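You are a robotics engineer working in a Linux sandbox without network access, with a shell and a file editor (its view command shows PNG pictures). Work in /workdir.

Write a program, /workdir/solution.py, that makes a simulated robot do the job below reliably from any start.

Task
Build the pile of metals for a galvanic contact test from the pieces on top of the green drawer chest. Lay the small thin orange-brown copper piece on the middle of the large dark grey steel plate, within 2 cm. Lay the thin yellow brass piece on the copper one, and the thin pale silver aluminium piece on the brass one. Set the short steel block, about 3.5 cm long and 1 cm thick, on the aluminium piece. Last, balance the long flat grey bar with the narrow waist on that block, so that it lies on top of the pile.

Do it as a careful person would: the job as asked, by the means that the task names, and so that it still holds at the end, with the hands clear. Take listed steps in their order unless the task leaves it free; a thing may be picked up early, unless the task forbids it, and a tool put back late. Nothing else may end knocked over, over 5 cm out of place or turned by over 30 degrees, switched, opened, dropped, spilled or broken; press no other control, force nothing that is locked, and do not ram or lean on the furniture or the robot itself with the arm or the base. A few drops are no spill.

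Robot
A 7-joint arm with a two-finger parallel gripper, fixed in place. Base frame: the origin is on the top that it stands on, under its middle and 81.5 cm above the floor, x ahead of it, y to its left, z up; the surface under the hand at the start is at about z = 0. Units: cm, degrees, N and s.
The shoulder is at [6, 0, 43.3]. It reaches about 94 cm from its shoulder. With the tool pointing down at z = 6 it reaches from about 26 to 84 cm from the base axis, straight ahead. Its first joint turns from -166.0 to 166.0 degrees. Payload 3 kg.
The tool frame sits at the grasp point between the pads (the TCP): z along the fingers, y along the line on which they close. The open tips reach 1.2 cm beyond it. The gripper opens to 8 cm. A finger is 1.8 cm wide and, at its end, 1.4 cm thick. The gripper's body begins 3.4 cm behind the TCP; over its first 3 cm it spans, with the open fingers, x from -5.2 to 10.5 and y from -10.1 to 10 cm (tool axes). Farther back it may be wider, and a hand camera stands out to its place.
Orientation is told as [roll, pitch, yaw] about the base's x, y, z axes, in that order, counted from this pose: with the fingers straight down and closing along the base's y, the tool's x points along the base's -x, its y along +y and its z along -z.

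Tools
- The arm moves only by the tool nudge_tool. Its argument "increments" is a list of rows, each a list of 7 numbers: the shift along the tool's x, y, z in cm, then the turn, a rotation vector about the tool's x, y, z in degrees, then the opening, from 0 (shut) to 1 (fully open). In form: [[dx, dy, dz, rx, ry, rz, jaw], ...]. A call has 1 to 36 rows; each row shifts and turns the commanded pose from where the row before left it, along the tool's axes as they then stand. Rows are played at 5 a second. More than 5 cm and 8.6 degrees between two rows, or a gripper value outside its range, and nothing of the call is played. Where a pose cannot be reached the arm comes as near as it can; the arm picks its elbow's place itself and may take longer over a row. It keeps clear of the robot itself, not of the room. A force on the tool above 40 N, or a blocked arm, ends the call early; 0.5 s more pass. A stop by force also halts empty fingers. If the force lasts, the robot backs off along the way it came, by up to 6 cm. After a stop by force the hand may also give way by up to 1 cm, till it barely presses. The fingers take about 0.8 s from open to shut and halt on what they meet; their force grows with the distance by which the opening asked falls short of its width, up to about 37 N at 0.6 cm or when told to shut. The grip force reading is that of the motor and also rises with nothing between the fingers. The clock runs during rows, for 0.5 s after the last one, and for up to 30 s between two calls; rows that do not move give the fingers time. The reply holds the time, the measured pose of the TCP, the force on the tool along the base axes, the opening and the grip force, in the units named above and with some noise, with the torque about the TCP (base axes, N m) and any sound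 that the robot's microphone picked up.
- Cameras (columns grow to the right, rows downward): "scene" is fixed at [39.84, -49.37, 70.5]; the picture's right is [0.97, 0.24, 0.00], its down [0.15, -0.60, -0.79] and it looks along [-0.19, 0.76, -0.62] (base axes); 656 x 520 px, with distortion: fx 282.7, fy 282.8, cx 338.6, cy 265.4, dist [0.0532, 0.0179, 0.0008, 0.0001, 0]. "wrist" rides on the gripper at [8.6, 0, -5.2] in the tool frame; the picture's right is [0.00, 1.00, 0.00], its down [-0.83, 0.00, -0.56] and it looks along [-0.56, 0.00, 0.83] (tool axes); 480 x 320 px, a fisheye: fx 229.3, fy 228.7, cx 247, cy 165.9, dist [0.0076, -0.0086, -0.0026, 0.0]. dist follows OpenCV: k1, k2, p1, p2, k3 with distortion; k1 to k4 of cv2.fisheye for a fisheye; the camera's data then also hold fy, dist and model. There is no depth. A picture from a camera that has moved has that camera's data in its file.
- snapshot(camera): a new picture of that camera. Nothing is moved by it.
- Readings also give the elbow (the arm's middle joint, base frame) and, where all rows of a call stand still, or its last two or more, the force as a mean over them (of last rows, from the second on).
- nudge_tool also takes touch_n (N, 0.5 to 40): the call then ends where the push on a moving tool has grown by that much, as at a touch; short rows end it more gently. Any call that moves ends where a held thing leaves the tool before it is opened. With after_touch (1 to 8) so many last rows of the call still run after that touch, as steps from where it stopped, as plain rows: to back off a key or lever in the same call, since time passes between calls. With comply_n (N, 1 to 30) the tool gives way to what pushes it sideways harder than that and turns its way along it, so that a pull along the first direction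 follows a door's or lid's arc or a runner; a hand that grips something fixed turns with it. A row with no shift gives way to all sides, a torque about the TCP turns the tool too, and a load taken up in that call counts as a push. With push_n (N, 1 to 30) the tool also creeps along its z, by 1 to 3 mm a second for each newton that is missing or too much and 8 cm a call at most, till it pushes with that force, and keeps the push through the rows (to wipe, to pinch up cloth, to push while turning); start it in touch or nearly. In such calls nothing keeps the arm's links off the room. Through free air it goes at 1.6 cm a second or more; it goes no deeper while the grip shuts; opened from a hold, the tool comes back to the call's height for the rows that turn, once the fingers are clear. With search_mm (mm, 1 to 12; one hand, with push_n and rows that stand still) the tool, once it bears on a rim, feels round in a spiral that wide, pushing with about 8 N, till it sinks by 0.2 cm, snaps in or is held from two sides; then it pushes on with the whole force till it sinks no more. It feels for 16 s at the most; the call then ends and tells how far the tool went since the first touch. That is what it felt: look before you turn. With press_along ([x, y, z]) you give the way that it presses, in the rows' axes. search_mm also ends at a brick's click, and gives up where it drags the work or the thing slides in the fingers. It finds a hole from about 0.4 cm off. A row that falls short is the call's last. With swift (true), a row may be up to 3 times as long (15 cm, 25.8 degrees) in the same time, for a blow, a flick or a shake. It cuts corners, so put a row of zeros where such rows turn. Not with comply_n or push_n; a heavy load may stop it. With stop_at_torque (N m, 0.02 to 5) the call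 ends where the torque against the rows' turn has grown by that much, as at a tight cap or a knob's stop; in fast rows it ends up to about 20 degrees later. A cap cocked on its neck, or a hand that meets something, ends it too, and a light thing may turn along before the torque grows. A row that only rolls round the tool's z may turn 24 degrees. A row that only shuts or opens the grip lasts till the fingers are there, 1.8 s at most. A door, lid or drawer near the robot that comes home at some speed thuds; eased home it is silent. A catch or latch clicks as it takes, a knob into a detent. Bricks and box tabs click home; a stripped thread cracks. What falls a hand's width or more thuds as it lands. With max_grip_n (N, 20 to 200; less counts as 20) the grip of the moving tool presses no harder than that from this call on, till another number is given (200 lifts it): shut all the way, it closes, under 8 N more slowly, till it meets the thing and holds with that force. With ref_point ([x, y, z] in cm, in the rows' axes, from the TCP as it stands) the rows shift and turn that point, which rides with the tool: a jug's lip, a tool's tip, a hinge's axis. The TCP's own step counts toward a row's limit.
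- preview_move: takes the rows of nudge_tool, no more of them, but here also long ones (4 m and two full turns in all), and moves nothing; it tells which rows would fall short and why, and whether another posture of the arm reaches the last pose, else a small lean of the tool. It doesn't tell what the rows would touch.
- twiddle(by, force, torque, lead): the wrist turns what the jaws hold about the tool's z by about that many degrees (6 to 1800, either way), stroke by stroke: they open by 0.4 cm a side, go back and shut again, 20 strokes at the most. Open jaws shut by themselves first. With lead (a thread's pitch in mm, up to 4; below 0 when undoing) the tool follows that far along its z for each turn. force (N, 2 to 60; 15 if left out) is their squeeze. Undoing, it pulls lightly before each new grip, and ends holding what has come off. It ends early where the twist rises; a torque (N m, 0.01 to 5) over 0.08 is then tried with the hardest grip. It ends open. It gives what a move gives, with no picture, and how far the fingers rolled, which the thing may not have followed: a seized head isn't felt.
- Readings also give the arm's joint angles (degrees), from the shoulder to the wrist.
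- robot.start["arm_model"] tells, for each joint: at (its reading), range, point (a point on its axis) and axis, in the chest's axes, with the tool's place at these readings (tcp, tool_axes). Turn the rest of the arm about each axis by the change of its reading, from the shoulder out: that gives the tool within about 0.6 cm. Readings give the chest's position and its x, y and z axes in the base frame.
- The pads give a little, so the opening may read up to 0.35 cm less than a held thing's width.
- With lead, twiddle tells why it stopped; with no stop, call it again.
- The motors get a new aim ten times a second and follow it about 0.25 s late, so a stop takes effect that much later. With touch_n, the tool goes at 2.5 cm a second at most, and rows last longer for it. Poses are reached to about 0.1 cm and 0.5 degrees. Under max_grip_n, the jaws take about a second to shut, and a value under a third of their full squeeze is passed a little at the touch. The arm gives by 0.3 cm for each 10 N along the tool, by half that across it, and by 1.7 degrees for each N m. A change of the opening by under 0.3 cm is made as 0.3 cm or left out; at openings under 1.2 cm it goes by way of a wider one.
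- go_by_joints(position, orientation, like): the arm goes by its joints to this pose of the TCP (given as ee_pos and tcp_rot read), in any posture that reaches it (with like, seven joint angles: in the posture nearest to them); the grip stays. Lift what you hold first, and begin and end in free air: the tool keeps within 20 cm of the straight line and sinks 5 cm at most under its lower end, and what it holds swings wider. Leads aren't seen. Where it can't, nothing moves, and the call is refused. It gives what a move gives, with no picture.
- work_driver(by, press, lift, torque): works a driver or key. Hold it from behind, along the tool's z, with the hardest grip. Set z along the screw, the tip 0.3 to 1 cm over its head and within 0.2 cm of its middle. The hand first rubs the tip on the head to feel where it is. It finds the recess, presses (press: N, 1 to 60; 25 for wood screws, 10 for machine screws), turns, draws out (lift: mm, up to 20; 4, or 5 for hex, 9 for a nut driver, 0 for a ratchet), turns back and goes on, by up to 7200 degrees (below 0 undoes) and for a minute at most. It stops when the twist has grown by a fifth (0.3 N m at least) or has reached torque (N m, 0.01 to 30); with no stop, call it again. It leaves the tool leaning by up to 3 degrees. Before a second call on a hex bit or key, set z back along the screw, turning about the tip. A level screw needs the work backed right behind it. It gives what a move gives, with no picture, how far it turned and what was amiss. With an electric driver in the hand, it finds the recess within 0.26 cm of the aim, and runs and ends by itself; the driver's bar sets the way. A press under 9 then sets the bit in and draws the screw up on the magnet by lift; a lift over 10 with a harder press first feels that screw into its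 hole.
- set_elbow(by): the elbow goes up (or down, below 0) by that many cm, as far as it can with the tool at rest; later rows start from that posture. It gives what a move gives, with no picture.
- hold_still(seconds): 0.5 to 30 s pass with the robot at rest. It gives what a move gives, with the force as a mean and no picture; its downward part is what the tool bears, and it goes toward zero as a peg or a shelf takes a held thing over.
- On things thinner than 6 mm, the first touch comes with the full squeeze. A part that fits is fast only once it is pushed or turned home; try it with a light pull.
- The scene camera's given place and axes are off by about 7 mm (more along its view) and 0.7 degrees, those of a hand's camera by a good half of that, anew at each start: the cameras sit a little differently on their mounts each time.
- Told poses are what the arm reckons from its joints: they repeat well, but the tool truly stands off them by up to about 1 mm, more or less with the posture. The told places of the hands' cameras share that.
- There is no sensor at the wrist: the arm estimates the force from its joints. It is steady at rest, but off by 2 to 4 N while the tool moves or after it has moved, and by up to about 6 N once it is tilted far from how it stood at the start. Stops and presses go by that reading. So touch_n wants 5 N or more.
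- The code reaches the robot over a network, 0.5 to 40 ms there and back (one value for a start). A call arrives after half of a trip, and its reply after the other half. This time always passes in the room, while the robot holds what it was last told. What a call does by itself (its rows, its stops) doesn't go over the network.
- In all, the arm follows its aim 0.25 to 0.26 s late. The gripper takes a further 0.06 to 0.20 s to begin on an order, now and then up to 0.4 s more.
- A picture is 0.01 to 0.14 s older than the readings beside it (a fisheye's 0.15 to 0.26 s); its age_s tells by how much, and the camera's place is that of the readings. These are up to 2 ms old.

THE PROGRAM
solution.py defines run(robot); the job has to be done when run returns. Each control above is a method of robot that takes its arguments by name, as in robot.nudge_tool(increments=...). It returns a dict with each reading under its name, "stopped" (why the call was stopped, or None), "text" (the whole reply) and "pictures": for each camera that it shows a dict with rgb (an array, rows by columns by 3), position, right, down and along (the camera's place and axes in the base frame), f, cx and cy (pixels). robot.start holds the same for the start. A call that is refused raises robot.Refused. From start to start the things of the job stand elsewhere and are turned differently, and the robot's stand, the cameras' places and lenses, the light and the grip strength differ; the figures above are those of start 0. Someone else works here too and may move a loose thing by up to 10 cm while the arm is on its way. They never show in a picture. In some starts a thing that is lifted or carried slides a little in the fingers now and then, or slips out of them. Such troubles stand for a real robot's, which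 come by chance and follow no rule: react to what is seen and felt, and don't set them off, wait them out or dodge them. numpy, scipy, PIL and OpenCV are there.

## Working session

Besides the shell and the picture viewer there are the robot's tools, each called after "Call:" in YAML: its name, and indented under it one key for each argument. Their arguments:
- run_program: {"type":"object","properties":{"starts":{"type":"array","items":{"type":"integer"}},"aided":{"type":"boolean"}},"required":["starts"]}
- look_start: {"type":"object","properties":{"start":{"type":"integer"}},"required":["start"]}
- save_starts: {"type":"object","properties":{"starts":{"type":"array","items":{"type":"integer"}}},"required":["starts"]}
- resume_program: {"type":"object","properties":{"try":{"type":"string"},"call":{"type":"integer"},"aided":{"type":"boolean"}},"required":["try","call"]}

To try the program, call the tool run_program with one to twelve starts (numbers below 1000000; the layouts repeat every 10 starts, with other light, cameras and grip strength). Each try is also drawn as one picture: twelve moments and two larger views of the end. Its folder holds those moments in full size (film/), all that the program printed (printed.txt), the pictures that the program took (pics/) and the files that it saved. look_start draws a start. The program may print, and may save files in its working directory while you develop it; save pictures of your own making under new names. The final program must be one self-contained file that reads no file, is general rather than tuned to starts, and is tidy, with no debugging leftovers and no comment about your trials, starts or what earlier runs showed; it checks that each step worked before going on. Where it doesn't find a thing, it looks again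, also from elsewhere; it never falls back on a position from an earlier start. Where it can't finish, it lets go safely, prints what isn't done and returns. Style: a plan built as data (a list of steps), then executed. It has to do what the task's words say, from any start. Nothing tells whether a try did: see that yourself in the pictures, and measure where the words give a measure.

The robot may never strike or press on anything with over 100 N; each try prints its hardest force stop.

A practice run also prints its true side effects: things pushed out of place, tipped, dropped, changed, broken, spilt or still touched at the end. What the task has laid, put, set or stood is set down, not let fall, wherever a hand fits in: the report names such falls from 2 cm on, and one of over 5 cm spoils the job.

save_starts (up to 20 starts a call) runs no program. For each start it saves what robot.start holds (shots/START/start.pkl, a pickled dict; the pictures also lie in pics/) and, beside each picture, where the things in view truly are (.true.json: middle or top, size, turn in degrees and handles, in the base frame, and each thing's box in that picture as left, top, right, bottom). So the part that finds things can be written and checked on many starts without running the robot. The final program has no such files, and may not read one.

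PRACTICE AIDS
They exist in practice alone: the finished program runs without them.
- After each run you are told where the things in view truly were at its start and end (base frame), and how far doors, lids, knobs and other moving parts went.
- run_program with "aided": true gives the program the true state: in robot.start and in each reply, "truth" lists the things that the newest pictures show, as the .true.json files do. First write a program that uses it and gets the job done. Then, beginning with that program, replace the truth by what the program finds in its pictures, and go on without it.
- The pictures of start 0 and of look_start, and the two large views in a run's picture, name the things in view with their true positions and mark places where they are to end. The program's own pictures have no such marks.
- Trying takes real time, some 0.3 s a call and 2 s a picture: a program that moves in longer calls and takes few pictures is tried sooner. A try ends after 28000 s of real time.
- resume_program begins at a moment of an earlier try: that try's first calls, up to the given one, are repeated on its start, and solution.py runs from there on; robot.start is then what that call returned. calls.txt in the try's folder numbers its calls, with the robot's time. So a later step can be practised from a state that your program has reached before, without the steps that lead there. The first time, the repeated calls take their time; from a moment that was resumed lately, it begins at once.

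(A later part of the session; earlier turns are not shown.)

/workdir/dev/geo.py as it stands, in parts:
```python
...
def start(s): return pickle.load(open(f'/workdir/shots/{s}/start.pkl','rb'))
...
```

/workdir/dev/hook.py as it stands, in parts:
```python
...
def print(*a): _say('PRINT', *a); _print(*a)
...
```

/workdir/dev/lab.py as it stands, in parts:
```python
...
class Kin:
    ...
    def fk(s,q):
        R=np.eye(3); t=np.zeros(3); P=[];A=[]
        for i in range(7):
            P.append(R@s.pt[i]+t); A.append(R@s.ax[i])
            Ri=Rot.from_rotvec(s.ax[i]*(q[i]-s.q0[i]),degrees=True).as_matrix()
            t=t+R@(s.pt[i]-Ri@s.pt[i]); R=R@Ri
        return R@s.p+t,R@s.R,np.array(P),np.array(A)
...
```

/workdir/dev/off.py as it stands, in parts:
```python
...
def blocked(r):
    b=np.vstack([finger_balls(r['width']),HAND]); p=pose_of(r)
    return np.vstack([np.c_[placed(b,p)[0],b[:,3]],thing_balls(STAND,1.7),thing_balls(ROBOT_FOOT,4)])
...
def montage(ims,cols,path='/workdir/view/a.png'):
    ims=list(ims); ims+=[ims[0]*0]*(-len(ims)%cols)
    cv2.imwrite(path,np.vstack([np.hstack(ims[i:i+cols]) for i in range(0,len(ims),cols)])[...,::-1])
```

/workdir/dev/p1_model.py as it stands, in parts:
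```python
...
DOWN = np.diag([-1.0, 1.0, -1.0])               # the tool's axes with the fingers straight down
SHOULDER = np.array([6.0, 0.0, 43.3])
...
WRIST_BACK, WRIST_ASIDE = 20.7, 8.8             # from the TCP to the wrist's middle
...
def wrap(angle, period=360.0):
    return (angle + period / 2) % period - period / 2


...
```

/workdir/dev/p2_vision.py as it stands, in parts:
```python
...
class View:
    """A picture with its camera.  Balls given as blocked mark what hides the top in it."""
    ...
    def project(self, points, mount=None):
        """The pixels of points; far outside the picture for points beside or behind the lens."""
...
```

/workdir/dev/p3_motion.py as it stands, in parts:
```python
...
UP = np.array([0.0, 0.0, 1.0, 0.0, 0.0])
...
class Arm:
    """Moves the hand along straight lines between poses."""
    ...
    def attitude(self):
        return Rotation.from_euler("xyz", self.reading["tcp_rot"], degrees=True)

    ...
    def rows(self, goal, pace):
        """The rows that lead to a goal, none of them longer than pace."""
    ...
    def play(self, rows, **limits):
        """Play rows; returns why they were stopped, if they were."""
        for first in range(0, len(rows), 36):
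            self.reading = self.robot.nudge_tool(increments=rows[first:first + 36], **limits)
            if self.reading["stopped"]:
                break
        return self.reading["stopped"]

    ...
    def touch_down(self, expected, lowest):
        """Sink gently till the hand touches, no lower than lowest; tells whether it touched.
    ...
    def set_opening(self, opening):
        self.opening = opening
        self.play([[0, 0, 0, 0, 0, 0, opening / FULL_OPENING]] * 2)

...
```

Call:
resume_program:
  try: "006_start1"
  call: 42
  aided: true

```text
start 1: the program ran to its end; ended at 93 s after 11 calls; force stops 0; side effects: copper coupon is still touched; picture: runs/007_start1/film.png
truly, at the start (base frame, cm): copper coupon middle [34.4, -8.3, 0.2], turned -90.0 degrees; mould base plate middle [52.5, 16.8, 0.4], turned 171.0 degrees; brass coupon middle [46.0, -8.8, 0.2], turned -146.0 degrees; aluminium coupon middle [35.7, 12.1, 0.2], turned -32.0 degrees; gauge block middle [25.7, -5.1, 0.5], turned 143.0 degrees; tensile bar middle [63.4, -7.8, 0.2], turned -46.0 degrees; tape measure middle [72.6, -12.7, 3.3], turned -43.0 degrees; specimen archive drawer A2 middle [60.6, -4.9, -11.1], slid to 0.0 (shut 0.0, open 33.5)
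truly, at the end (base frame, cm): copper coupon middle [52.8, 17.3, 3.5], turned -100.0 degrees; mould base plate middle [52.5, 16.8, 0.4], turned 171.0 degrees; brass coupon middle [46.0, -8.8, 0.2], turned -146.0 degrees; aluminium coupon middle [35.7, 12.1, 0.2], turned -32.0 degrees; gauge block middle [25.7, -5.1, 0.5], turned 143.0 degrees; tensile bar middle [63.4, -7.8, 0.2], turned -46.0 degrees; specimen archive drawer A2 middle [60.6, -4.9, -11.1], slid to 0.0 (shut 0.0, open 33.5); specimen archive drawer A4 middle [60.6, -4.9, -22.5], slid to 0.0 (shut 0.0, open 33.5); tape measure middle [72.6, -12.7, 3.3], turned -43.0 degrees
truly, parts that move: specimen archive drawer A2 slides from 0 (shut) to 335 (open) mm: 0 at the start, 0 to 0 on the way, 0 at the end; specimen archive drawer A1 slides from 0 (shut) to 335 (open) mm: 0 at the start, 0 to 0 on the way, 0 at the end; specimen archive drawer A3 slides from 0 (shut) to 335 (open) mm: 0 at the start, 0 to 0 on the way, 0 at the end; specimen archive drawer A4 slides from 0 (shut) to 335 (open) mm: 0 at the start, 0 to 0 on the way, 0 at the end; specimen archive drawer A5 slides from 0 (shut) to 335 (open) mm: 0 at the start, 0 to 0 on the way, 0 at the end; specimen archive drawer A6 slides from 0 (shut) to 335 (open) mm: 0 at the start, 0 to 0 on the way, 0 at the end
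ame [52.54, 18.32, 4.89] [0.2, 0.3, 81.3] [0.0, 0.9, -0.8] [33, 41, -8, 129, 25, 12, -78] [29.09, 13.81, 61.8] 60.2 stopped in row 17: the arm was blocked (forearm on something outside); the commanded pose is now the measured one
clock: 60.2
ee_pos: [52.54, 18.32, 4.89]
tcp_rot: [0.2, 0.3, 81.3]
contact_force: [0.0, 0.9, -0.8]
wrist_torque: [-0.05, 0.09, 0.0]
width: 2.39
grip_force: 21.2
joint angles: [33.1, 41.0, -7.6, 129.0, 24.6, 11.7, -78.1]
elbow: [29.09, 13.81, 61.8]
joints allow a turn about the tool's z of: [230.0, -190.0]
the forearm leant on something, up to 32 N
chest position: [-0.0, -0.01, 43.29]
chest axes: [[1.0, 0.0001, 0.0], [-0.0001, 1.0, 0.0], [0.0, 0.0, 1.0]]
stops so far: 1
stopped in row 17: the arm was blocked (forearm on something outside); the commanded pose is now the measured one
on [52.79, 18.31, 4.92] [0.2, 0.4, 81.1] [-0.1, 0.1, -1.1] [33, 41, -8, 129, 24, 12, -78] [29.09, 13.8, 61.69] 61.2 stopped in row 3: the arm was blocked; the commanded pose is now the measured one
on [52.92, 18.26, 4.89] [0.1, 0.6, 80.7] [-0.5, 0.7, -1.0] [34, 41, -8, 128, 24, 12, -77] [29.1, 13.92, 61.7] 62.2 stopped in row 3: the arm was blocked (forearm on something outside); the commanded pose is now the measured one
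on [53.06, 18.22, 4.86] [0.1, 0.8, 80.4] [-1.4, 1.1, -1.4] [34, 41, -8, 128, 24, 12, -77] [29.11, 14.0, 61.61] 63.3 stopped in row 3: the arm was blocked (forearm on something outside); the commanded pose is now the measured one
back 2.0 [34.32, -8.26, 4.21] [0.1, 0.1, 90.0] [-0.3, 0.7, -1.1] [-17, 36, 1, 163, 2, -19, -108] [30.3, -7.09, 63.93] 67.2 None
forth 2.0 [52.85, 18.54, 4.88] [0.2, 0.3, 80.8] [-0.8, 1.0, -1.0] [33, 41, -7, 128, 23, 12, -76] [29.3, 13.69, 61.71] 71.3 stopped in row 17: the arm was blocked; the commanded pose is now the measured one
back 1.0 [34.26, -8.18, 4.33] [0.2, 0.0, 90.0] [1.0, 1.1, 0.4] [-16, 36, 0, 163, 1, -18, -107] [30.19, -7.01, 64.08] 78.4 None
forth 1.0 [52.8, 18.71, 4.95] [0.0, 0.1, 80.9] [-1.7, 0.9, -1.3] [32, 41, -7, 129, 22, 12, -76] [29.3, 13.5, 61.8] 85.8 stopped in row 34: the arm was blocked; the commanded pose is now the measured one
back 3.0 [34.46, -8.3, 4.2] [-0.2, -0.2, 90.3] [-0.1, 2.3, 0.4] [-17, 36, 0, 162, 0, -19, -106] [30.3, -7.29, 63.9] 88.6 None
forth 3.0 [52.87, 17.47, 4.69] [0.8, 1.1, 80.4] [-0.3, 0.6, -0.4] [31, 41, -7, 129, 21, 12, -75] [29.62, 13.1, 61.69] 92.6 stopped in row 12: the arm was blocked (forearm on something outside); the commanded pose is now the measured one
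```

```bash
cd /workdir/dev
cat > t5.py <<'EOF'
from off import *
from lab import Kin
ims=[]
for s in (8,11,3,13,5,15,7,17,9,19,6,4):
    d=geo.start(s); k=Kin(d); p,R,P,A=k.fk(k.q0); W=P[5]; a=A[5]; f=A[4]
    v=View(d['pictures']['scene'],blocked(d)); im=cv2.resize(v.camera['rgb'],None,fx=2,fy=2,interpolation=cv2.INTER_CUBIC).copy()
    for c,r,col in [(W+8.6*a,4.4,(255,0,0)),(W,5.5,(0,255,0)),(W-11*f+7.5*a,3.8,(255,0,0)),(W-19*f+3.5*a,5,(255,0,0)),(W-26*f,5.8,(0,255,0)),(P[3]+4*A[3],7,(0,0,255)),(P[3]-4*A[3],7,(0,0,255))]:
        # silhouette
        n=(c-v.position); D=np.linalg.norm(n); n/=D; u=np.cross(n,[0,0,1]); u/=np.linalg.norm(u); w=np.cross(n,u); t=np.linspace(0,6.28,40)[:,None]
        px=v.project(c+r*(np.cos(t)*u+np.sin(t)*w)); 
        if px.min()>-999: cv2.polylines(im,[(px*2).astype(np.int32)],True,col,1)
    c=(v.project((W-10*f)[None])[0]*2).astype(int); im=np.pad(im,((300,300),(300,300),(0,0))); c=np.clip(c,[0,0],[1300,1000])
    ims.append(im[c[1]+100:c[1]+520,c[0]+110:c[0]+490])
montage(ims,4)
EOF
python t5.py
```

```text
(no output)
```

View /workdir/view/a.png

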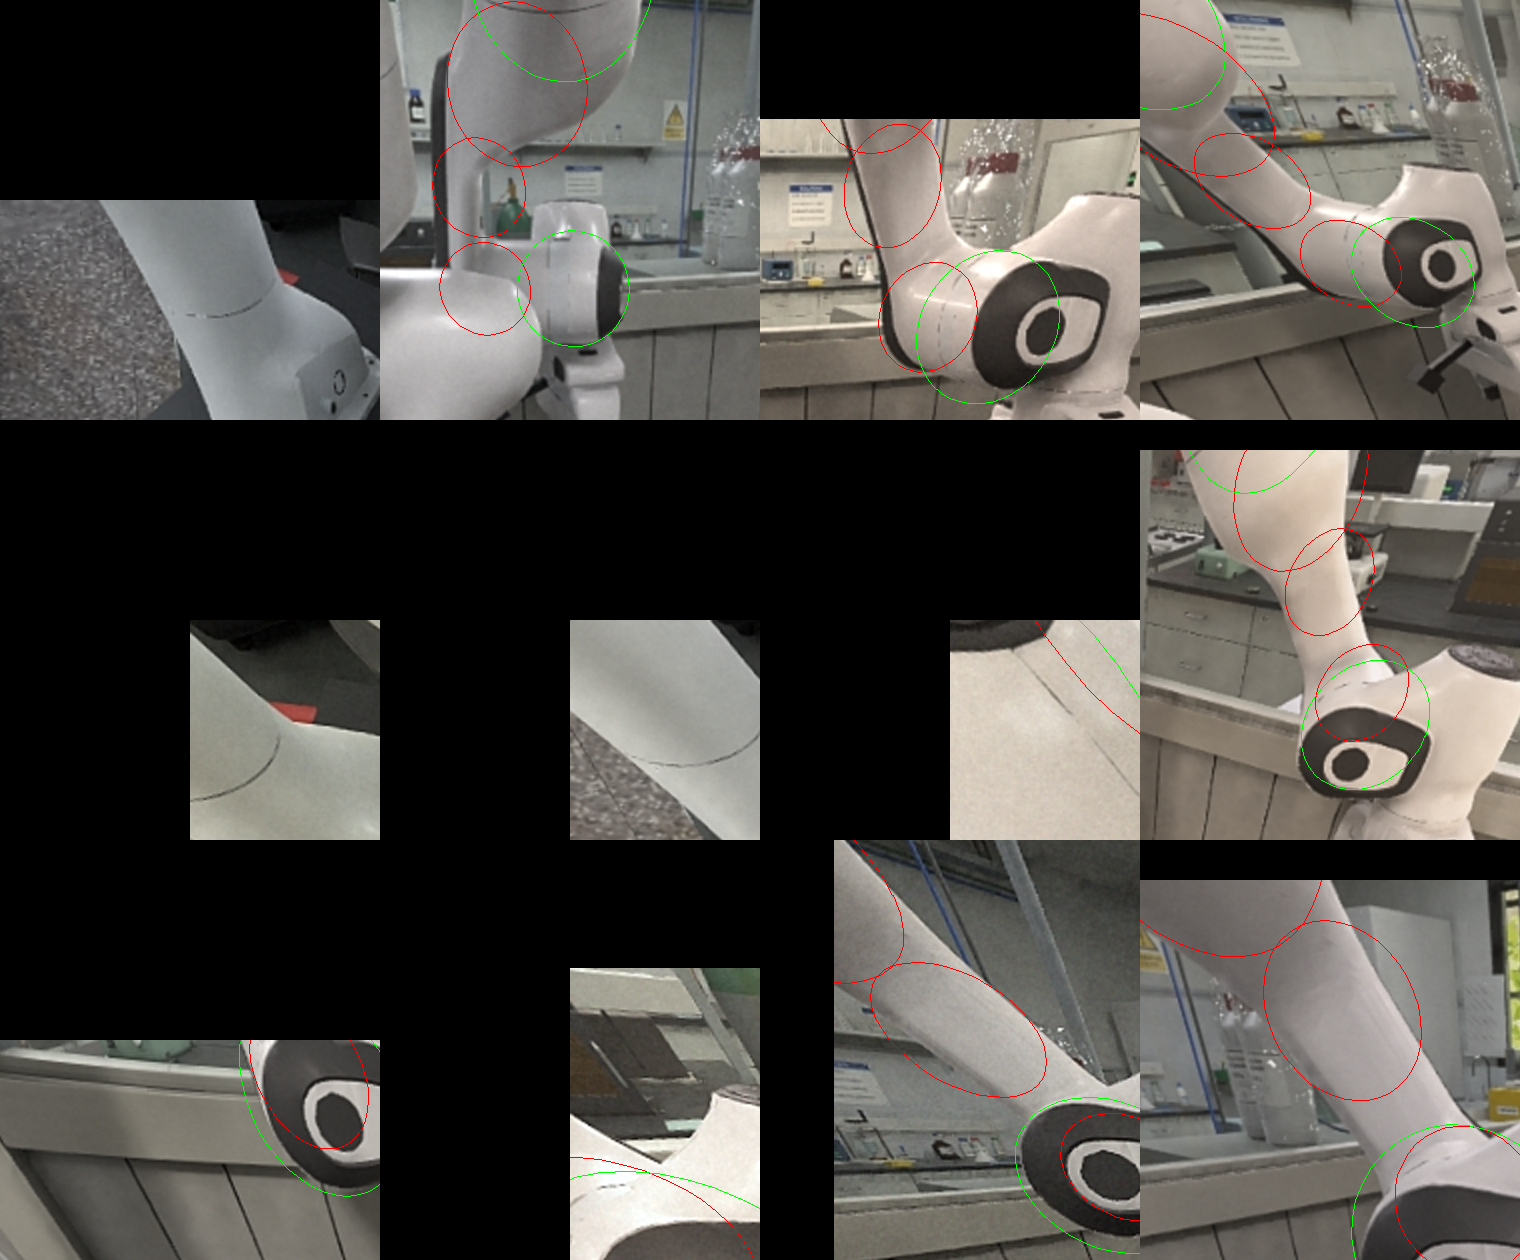

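```bash
cd /workdir/dev; cat p1_model.py p2_vision.py p3_motion.py > /workdir/solution.py; cat >> /workdir/solution.py <<'EOF'
def run(robot):
    a=Arm(robot); a.opening=0.
    def sw():
        r=a.reading; R=a.attitude.as_matrix()@DOWN; rad=(np.array(r['ee_pos'])-WRIST_BACK*R[:,2]-SHOULDER)@R
        return wrap(r['joint angles'][6]-np.degrees(np.arctan2(rad[1],-rad[0])))
    def show(t):
        r=a.reading; print(t,r['ee_pos'],r['tcp_rot'],[round(x) for x in r['joint angles']],'sw %.0f'%sw(),r['clock'],(r['stopped'] or '')[15:50],[l for l in r['text'].split('\n') if 'leant' in l])
    def swing(d):
        r=a.reading; q=np.array(r['joint angles'])+d*np.array([0,0,0,0,-1,0,1])
        a.reading=robot.go_by_joints(position=r['ee_pos'],orientation=r['tcp_rot'],like=q.tolist()); show('swing %d'%d)
    show('0'); swing(15); swing(-15)
    a.play(a.rows(np.array([48,6,4.9,83,0]),2.)); show('mv'); swing(15); swing(15)
    a.play(a.rows(np.array([52,14,4.9,83,0]),2.)); show('mv'); swing(15)
    a.play(a.rows(np.array([53,20,4.9,83,0]),2.)); show('mv')
    a.play(a.rows(np.array([70,8,4.9,83,0]),2.)); show('mv'); swing(15); swing(15)
    a.play(a.rows(np.array([50,2,4.9,83,0]),2.)); show('mv')
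    a.touch_down(1.3,0.5); show('touch'); a.play(a.rows(a.pose+.25*UP,.1)); show('up'); swing(-15); swing(25)
    a.touch_down(1.3,0.5); a.set_opening(4.5); a.play(a.rows(a.pose+22*UP,3)); a.set_opening(0.)
    for x,z in ((50,12),(50,24),(50,31),(50,35),(50,39),(50,43),(50,50),(38,24),(60,24),(70,24)):
        a.play(a.rows(np.array([x,14,max(z,22),-90,0]),3))
        a.play(a.rows(np.array([x,22,z,-90,50]),3)); 
        a.play(a.rows(np.array([x,34,z,-90,50]),.25),touch_n=7); show('wall')
        a.play(a.rows(np.array([x,20,z,-90,50]),3))
EOF
```

```text
(no output)
```

Call:
resume_program:
  try: "006_start1"
  call: 42
  aided: true

```text
start 1: the program ran to its end; ended at 205 s after 61 calls; force stops 0; side effects: none; picture: runs/008_start1/film.png
truly, at the start (base frame, cm): copper coupon middle [34.4, -8.3, 0.2], turned -90.0 degrees; mould base plate middle [52.5, 16.8, 0.4], turned 171.0 degrees; brass coupon middle [46.0, -8.8, 0.2], turned -146.0 degrees; aluminium coupon middle [35.7, 12.1, 0.2], turned -32.0 degrees; gauge block middle [25.7, -5.1, 0.5], turned 143.0 degrees; tensile bar middle [63.4, -7.8, 0.2], turned -46.0 degrees; tape measure middle [72.6, -12.7, 3.3], turned -43.0 degrees; specimen archive drawer A2 middle [60.6, -4.9, -11.1], slid to 0.0 (shut 0.0, open 33.5)
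truly, at the end (base frame, cm): copper coupon middle [52.0, 13.8, 1.0], turned -97.0 degrees; mould base plate middle [52.5, 16.8, 0.4], turned 171.0 degrees; brass coupon middle [46.0, -8.8, 0.2], turned -146.0 degrees; aluminium coupon middle [35.7, 12.1, 0.2], turned -32.0 degrees; gauge block middle [25.7, -5.1, 0.5], turned 143.0 degrees; tensile bar middle [63.4, -7.8, 0.2], turned -46.0 degrees; tape measure middle [72.6, -12.7, 3.3], turned -43.0 degrees; specimen archive drawer A2 middle [60.6, -4.9, -11.1], slid to 0.0 (shut 0.0, open 33.5)
truly, parts that move: specimen archive drawer A2 slides from 0 (shut) to 335 (open) mm: 0 at the start, 0 to 0 on the way, 0 at the end; specimen archive drawer A1 slides from 0 (shut) to 335 (open) mm: 0 at the start, 0 to 0 on the way, 0 at the end; specimen archive drawer A3 slides from 0 (shut) to 335 (open) mm: 0 at the start, 0 to 0 on the way, 0 at the end; specimen archive drawer A4 slides from 0 (shut) to 335 (open) mm: 0 at the start, 0 to 0 on the way, 0 at the end; specimen archive drawer A5 slides from 0 (shut) to 335 (open) mm: 0 at the start, 0 to 0 on the way, 0 at the end; specimen archive drawer A6 slides from 0 (shut) to 335 (open) mm: 0 at the start, 0 to 0 on the way, 0 at the end
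15 [47.98, 6.02, 4.93] [0.0, 0.2, 83.1] [10, 36, 0, 144, 9, 0, -82] sw -7 61.8  []
swing 15 [48.0, 6.0, 4.91] [0.0, 0.2, 83.1] [7, 36, 0, 144, -8, 0, -68] sw 6 62.9  []
mv [52.04, 14.01, 4.9] [0.0, 0.2, 83.1] [15, 39, 1, 134, -6, 7, -62] sw 4 64.5  []
swing 15 [52.03, 14.03, 4.9] [0.0, 0.2, 83.1] [15, 39, 1, 134, -6, 7, -62] sw 4 65.0 left the tool; the commanded pose i []
mv [52.98, 19.99, 4.88] [0.0, 0.3, 83.0] [21, 41, 1, 128, -5, 11, -56] sw 4 66.4  []
mv [70.04, 8.0, 4.9] [0.2, -0.3, 83.2] [3, 54, 4, 98, -6, 28, -72] sw 4 69.1  []
swing 15 [70.02, 7.98, 4.91] [0.5, -0.3, 83.1] [-4, 54, 12, 98, -18, 30, -65] sw 11 70.1  []
swing 15 [70.01, 7.97, 4.9] [0.6, -0.2, 83.1] [-10, 56, 17, 97, -26, 32, -60] sw 16 71.0  []
mv [49.99, 2.04, 4.88] [-0.3, -0.2, 83.2] [-10, 38, 5, 138, -40, 5, -50] sw 31 73.8  []
touch [50.02, 2.0, 1.26] [0.3, -0.3, 83.1] [-7, 44, 2, 135, -40, 2, -48] sw 32 82.4 2: the force on the tool changed by []
up [50.06, 2.02, 1.48] [-0.2, -0.2, 83.1] [-7, 44, 2, 135, -40, 1, -48] sw 33 83.5  []
swing -15 [50.07, 2.07, 1.44] [-0.1, -0.3, 83.1] [-3, 44, 0, 136, -26, 0, -59] sw 21 84.6  []
swing 25 [50.14, 2.07, 1.47] [0.0, -0.4, 83.1] [-11, 44, 4, 134, -49, 3, -42] sw 39 85.9  []
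wall [50.04, 28.51, 11.99] [-0.2, 50.2, -90.3] [-40, 64, 58, 136, 20, 0, 66] sw -16 105.8 29: the force on the tool changed b []
wall [49.97, 26.93, 23.87] [-0.1, 50.9, -90.2] [-31, 23, 55, 138, 73, 30, 42] sw -51 115.8 23: the force on the tool changed b []
wall [50.0, 27.78, 31.04] [0.3, 50.5, -90.0] [-20, 6, 43, 139, 76, 43, 51] sw -50 126.7 26: the force on the tool changed b []
wall [49.85, 28.5, 35.01] [0.3, 49.8, -89.9] [-14, -1, 37, 139, 74, 47, 57] sw -48 138.0 28: the force on the tool changed b []
wall [49.87, 27.16, 38.95] [-0.6, 50.1, -90.3] [-10, -7, 30, 138, 71, 54, 62] sw -46 148.1 23: the force on the tool changed b []
wall [50.0, 29.08, 42.97] [-0.3, 50.0, -90.3] [-6, -10, 28, 136, 69, 55, 68] sw -45 159.7 31: the force on the tool changed b []
wall [50.08, 29.28, 50.0] [-0.2, 50.5, -90.2] [-4, -15, 24, 132, 65, 61, 76] sw -42 171.9 32: the force on the tool changed b []
wall [37.95, 26.84, 24.07] [-0.4, 50.6, -90.1] [1, 1, 28, 156, 97, 43, 31] sw -63 182.5 22: the force on the tool changed b []
wall [60.02, 26.78, 23.85] [0.0, 50.1, -89.9] [-17, 30, 37, 121, 60, 36, 53] sw -40 194.1 22: the force on the tool changed b []
wall [69.99, 26.81, 23.94] [0.3, 50.5, -89.6] [-14, 43, 34, 101, 45, 40, 65] sw -27 204.0 22: the force on the tool changed b []
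```

```bash
cat /workdir/runs/008_start1/printed.txt
```

```text
0 [34.39, -8.26, 4.17] [0.2, -0.1, 90.0] [-19, 36, 4, 162, 7, -18, -112] sw -6 56.1  []
swing 15 [34.43, -8.25, 4.17] [0.3, -0.1, 90.0] [-16, 36, -1, 162, -1, -18, -105] sw 1 57.1  []
swing -15 [34.43, -8.27, 4.16] [0.3, -0.1, 90.0] [-18, 36, 3, 162, 6, -18, -111] sw -5 58.2  []
mv [48.0, 6.01, 4.91] [0.0, 0.2, 83.1] [15, 36, -1, 142, 27, 1, -96] sw -21 60.7  []
swing 15 [47.98, 6.02, 4.93] [0.0, 0.2, 83.1] [10, 36, 0, 144, 9, 0, -82] sw -7 61.8  []
swing 15 [48.0, 6.0, 4.91] [0.0, 0.2, 83.1] [7, 36, 0, 144, -8, 0, -68] sw 6 62.9  []
mv [52.04, 14.01, 4.9] [0.0, 0.2, 83.1] [15, 39, 1, 134, -6, 7, -62] sw 4 64.5  []
swing 15 [52.03, 14.03, 4.9] [0.0, 0.2, 83.1] [15, 39, 1, 134, -6, 7, -62] sw 4 65.0 left the tool; the commanded pose i []
mv [52.98, 19.99, 4.88] [0.0, 0.3, 83.0] [21, 41, 1, 128, -5, 11, -56] sw 4 66.4  []
mv [70.04, 8.0, 4.9] [0.2, -0.3, 83.2] [3, 54, 4, 98, -6, 28, -72] sw 4 69.1  []
swing 15 [70.02, 7.98, 4.91] [0.5, -0.3, 83.1] [-4, 54, 12, 98, -18, 30, -65] sw 11 70.1  []
swing 15 [70.01, 7.97, 4.9] [0.6, -0.2, 83.1] [-10, 56, 17, 97, -26, 32, -60] sw 16 71.0  []
mv [49.99, 2.04, 4.88] [-0.3, -0.2, 83.2] [-10, 38, 5, 138, -40, 5, -50] sw 31 73.8  []
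touch [50.02, 2.0, 1.26] [0.3, -0.3, 83.1] [-7, 44, 2, 135, -40, 2, -48] sw 32 82.4 2: the force on the tool changed by []
up [50.06, 2.02, 1.48] [-0.2, -0.2, 83.1] [-7, 44, 2, 135, -40, 1, -48] sw 33 83.5  []
swing -15 [50.07, 2.07, 1.44] [-0.1, -0.3, 83.1] [-3, 44, 0, 136, -26, 0, -59] sw 21 84.6  []
swing 25 [50.14, 2.07, 1.47] [0.0, -0.4, 83.1] [-11, 44, 4, 134, -49, 3, -42] sw 39 85.9  []
wall [50.04, 28.51, 11.99] [-0.2, 50.2, -90.3] [-40, 64, 58, 136, 20, 0, 66] sw -16 105.8 29: the force on the tool changed b []
wall [49.97, 26.93, 23.87] [-0.1, 50.9, -90.2] [-31, 23, 55, 138, 73, 30, 42] sw -51 115.8 23: the force on the tool changed b []
wall [50.0, 27.78, 31.04] [0.3, 50.5, -90.0] [-20, 6, 43, 139, 76, 43, 51] sw -50 126.7 26: the force on the tool changed b []
wall [49.85, 28.5, 35.01] [0.3, 49.8, -89.9] [-14, -1, 37, 139, 74, 47, 57] sw -48 138.0 28: the force on the tool changed b []
wall [49.87, 27.16, 38.95] [-0.6, 50.1, -90.3] [-10, -7, 30, 138, 71, 54, 62] sw -46 148.1 23: the force on the tool changed b []
wall [50.0, 29.08, 42.97] [-0.3, 50.0, -90.3] [-6, -10, 28, 136, 69, 55, 68] sw -45 159.7 31: the force on the tool changed b []
wall [50.08, 29.28, 50.0] [-0.2, 50.5, -90.2] [-4, -15, 24, 132, 65, 61, 76] sw -42 171.9 32: the force on the tool changed b []
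wall [37.95, 26.84, 24.07] [-0.4, 50.6, -90.1] [1, 1, 28, 156, 97, 43, 31] sw -63 182.5 22: the force on the tool changed b []
wall [60.02, 26.78, 23.85] [0.0, 50.1, -89.9] [-17, 30, 37, 121, 60, 36, 53] sw -40 194.1 22: the force on the tool changed b []
wall [69.99, 26.81, 23.94] [0.3, 50.5, -89.6] [-14, 43, 34, 101, 45, 40, 65] sw -27 204.0 22: the force on the tool changed b []
```

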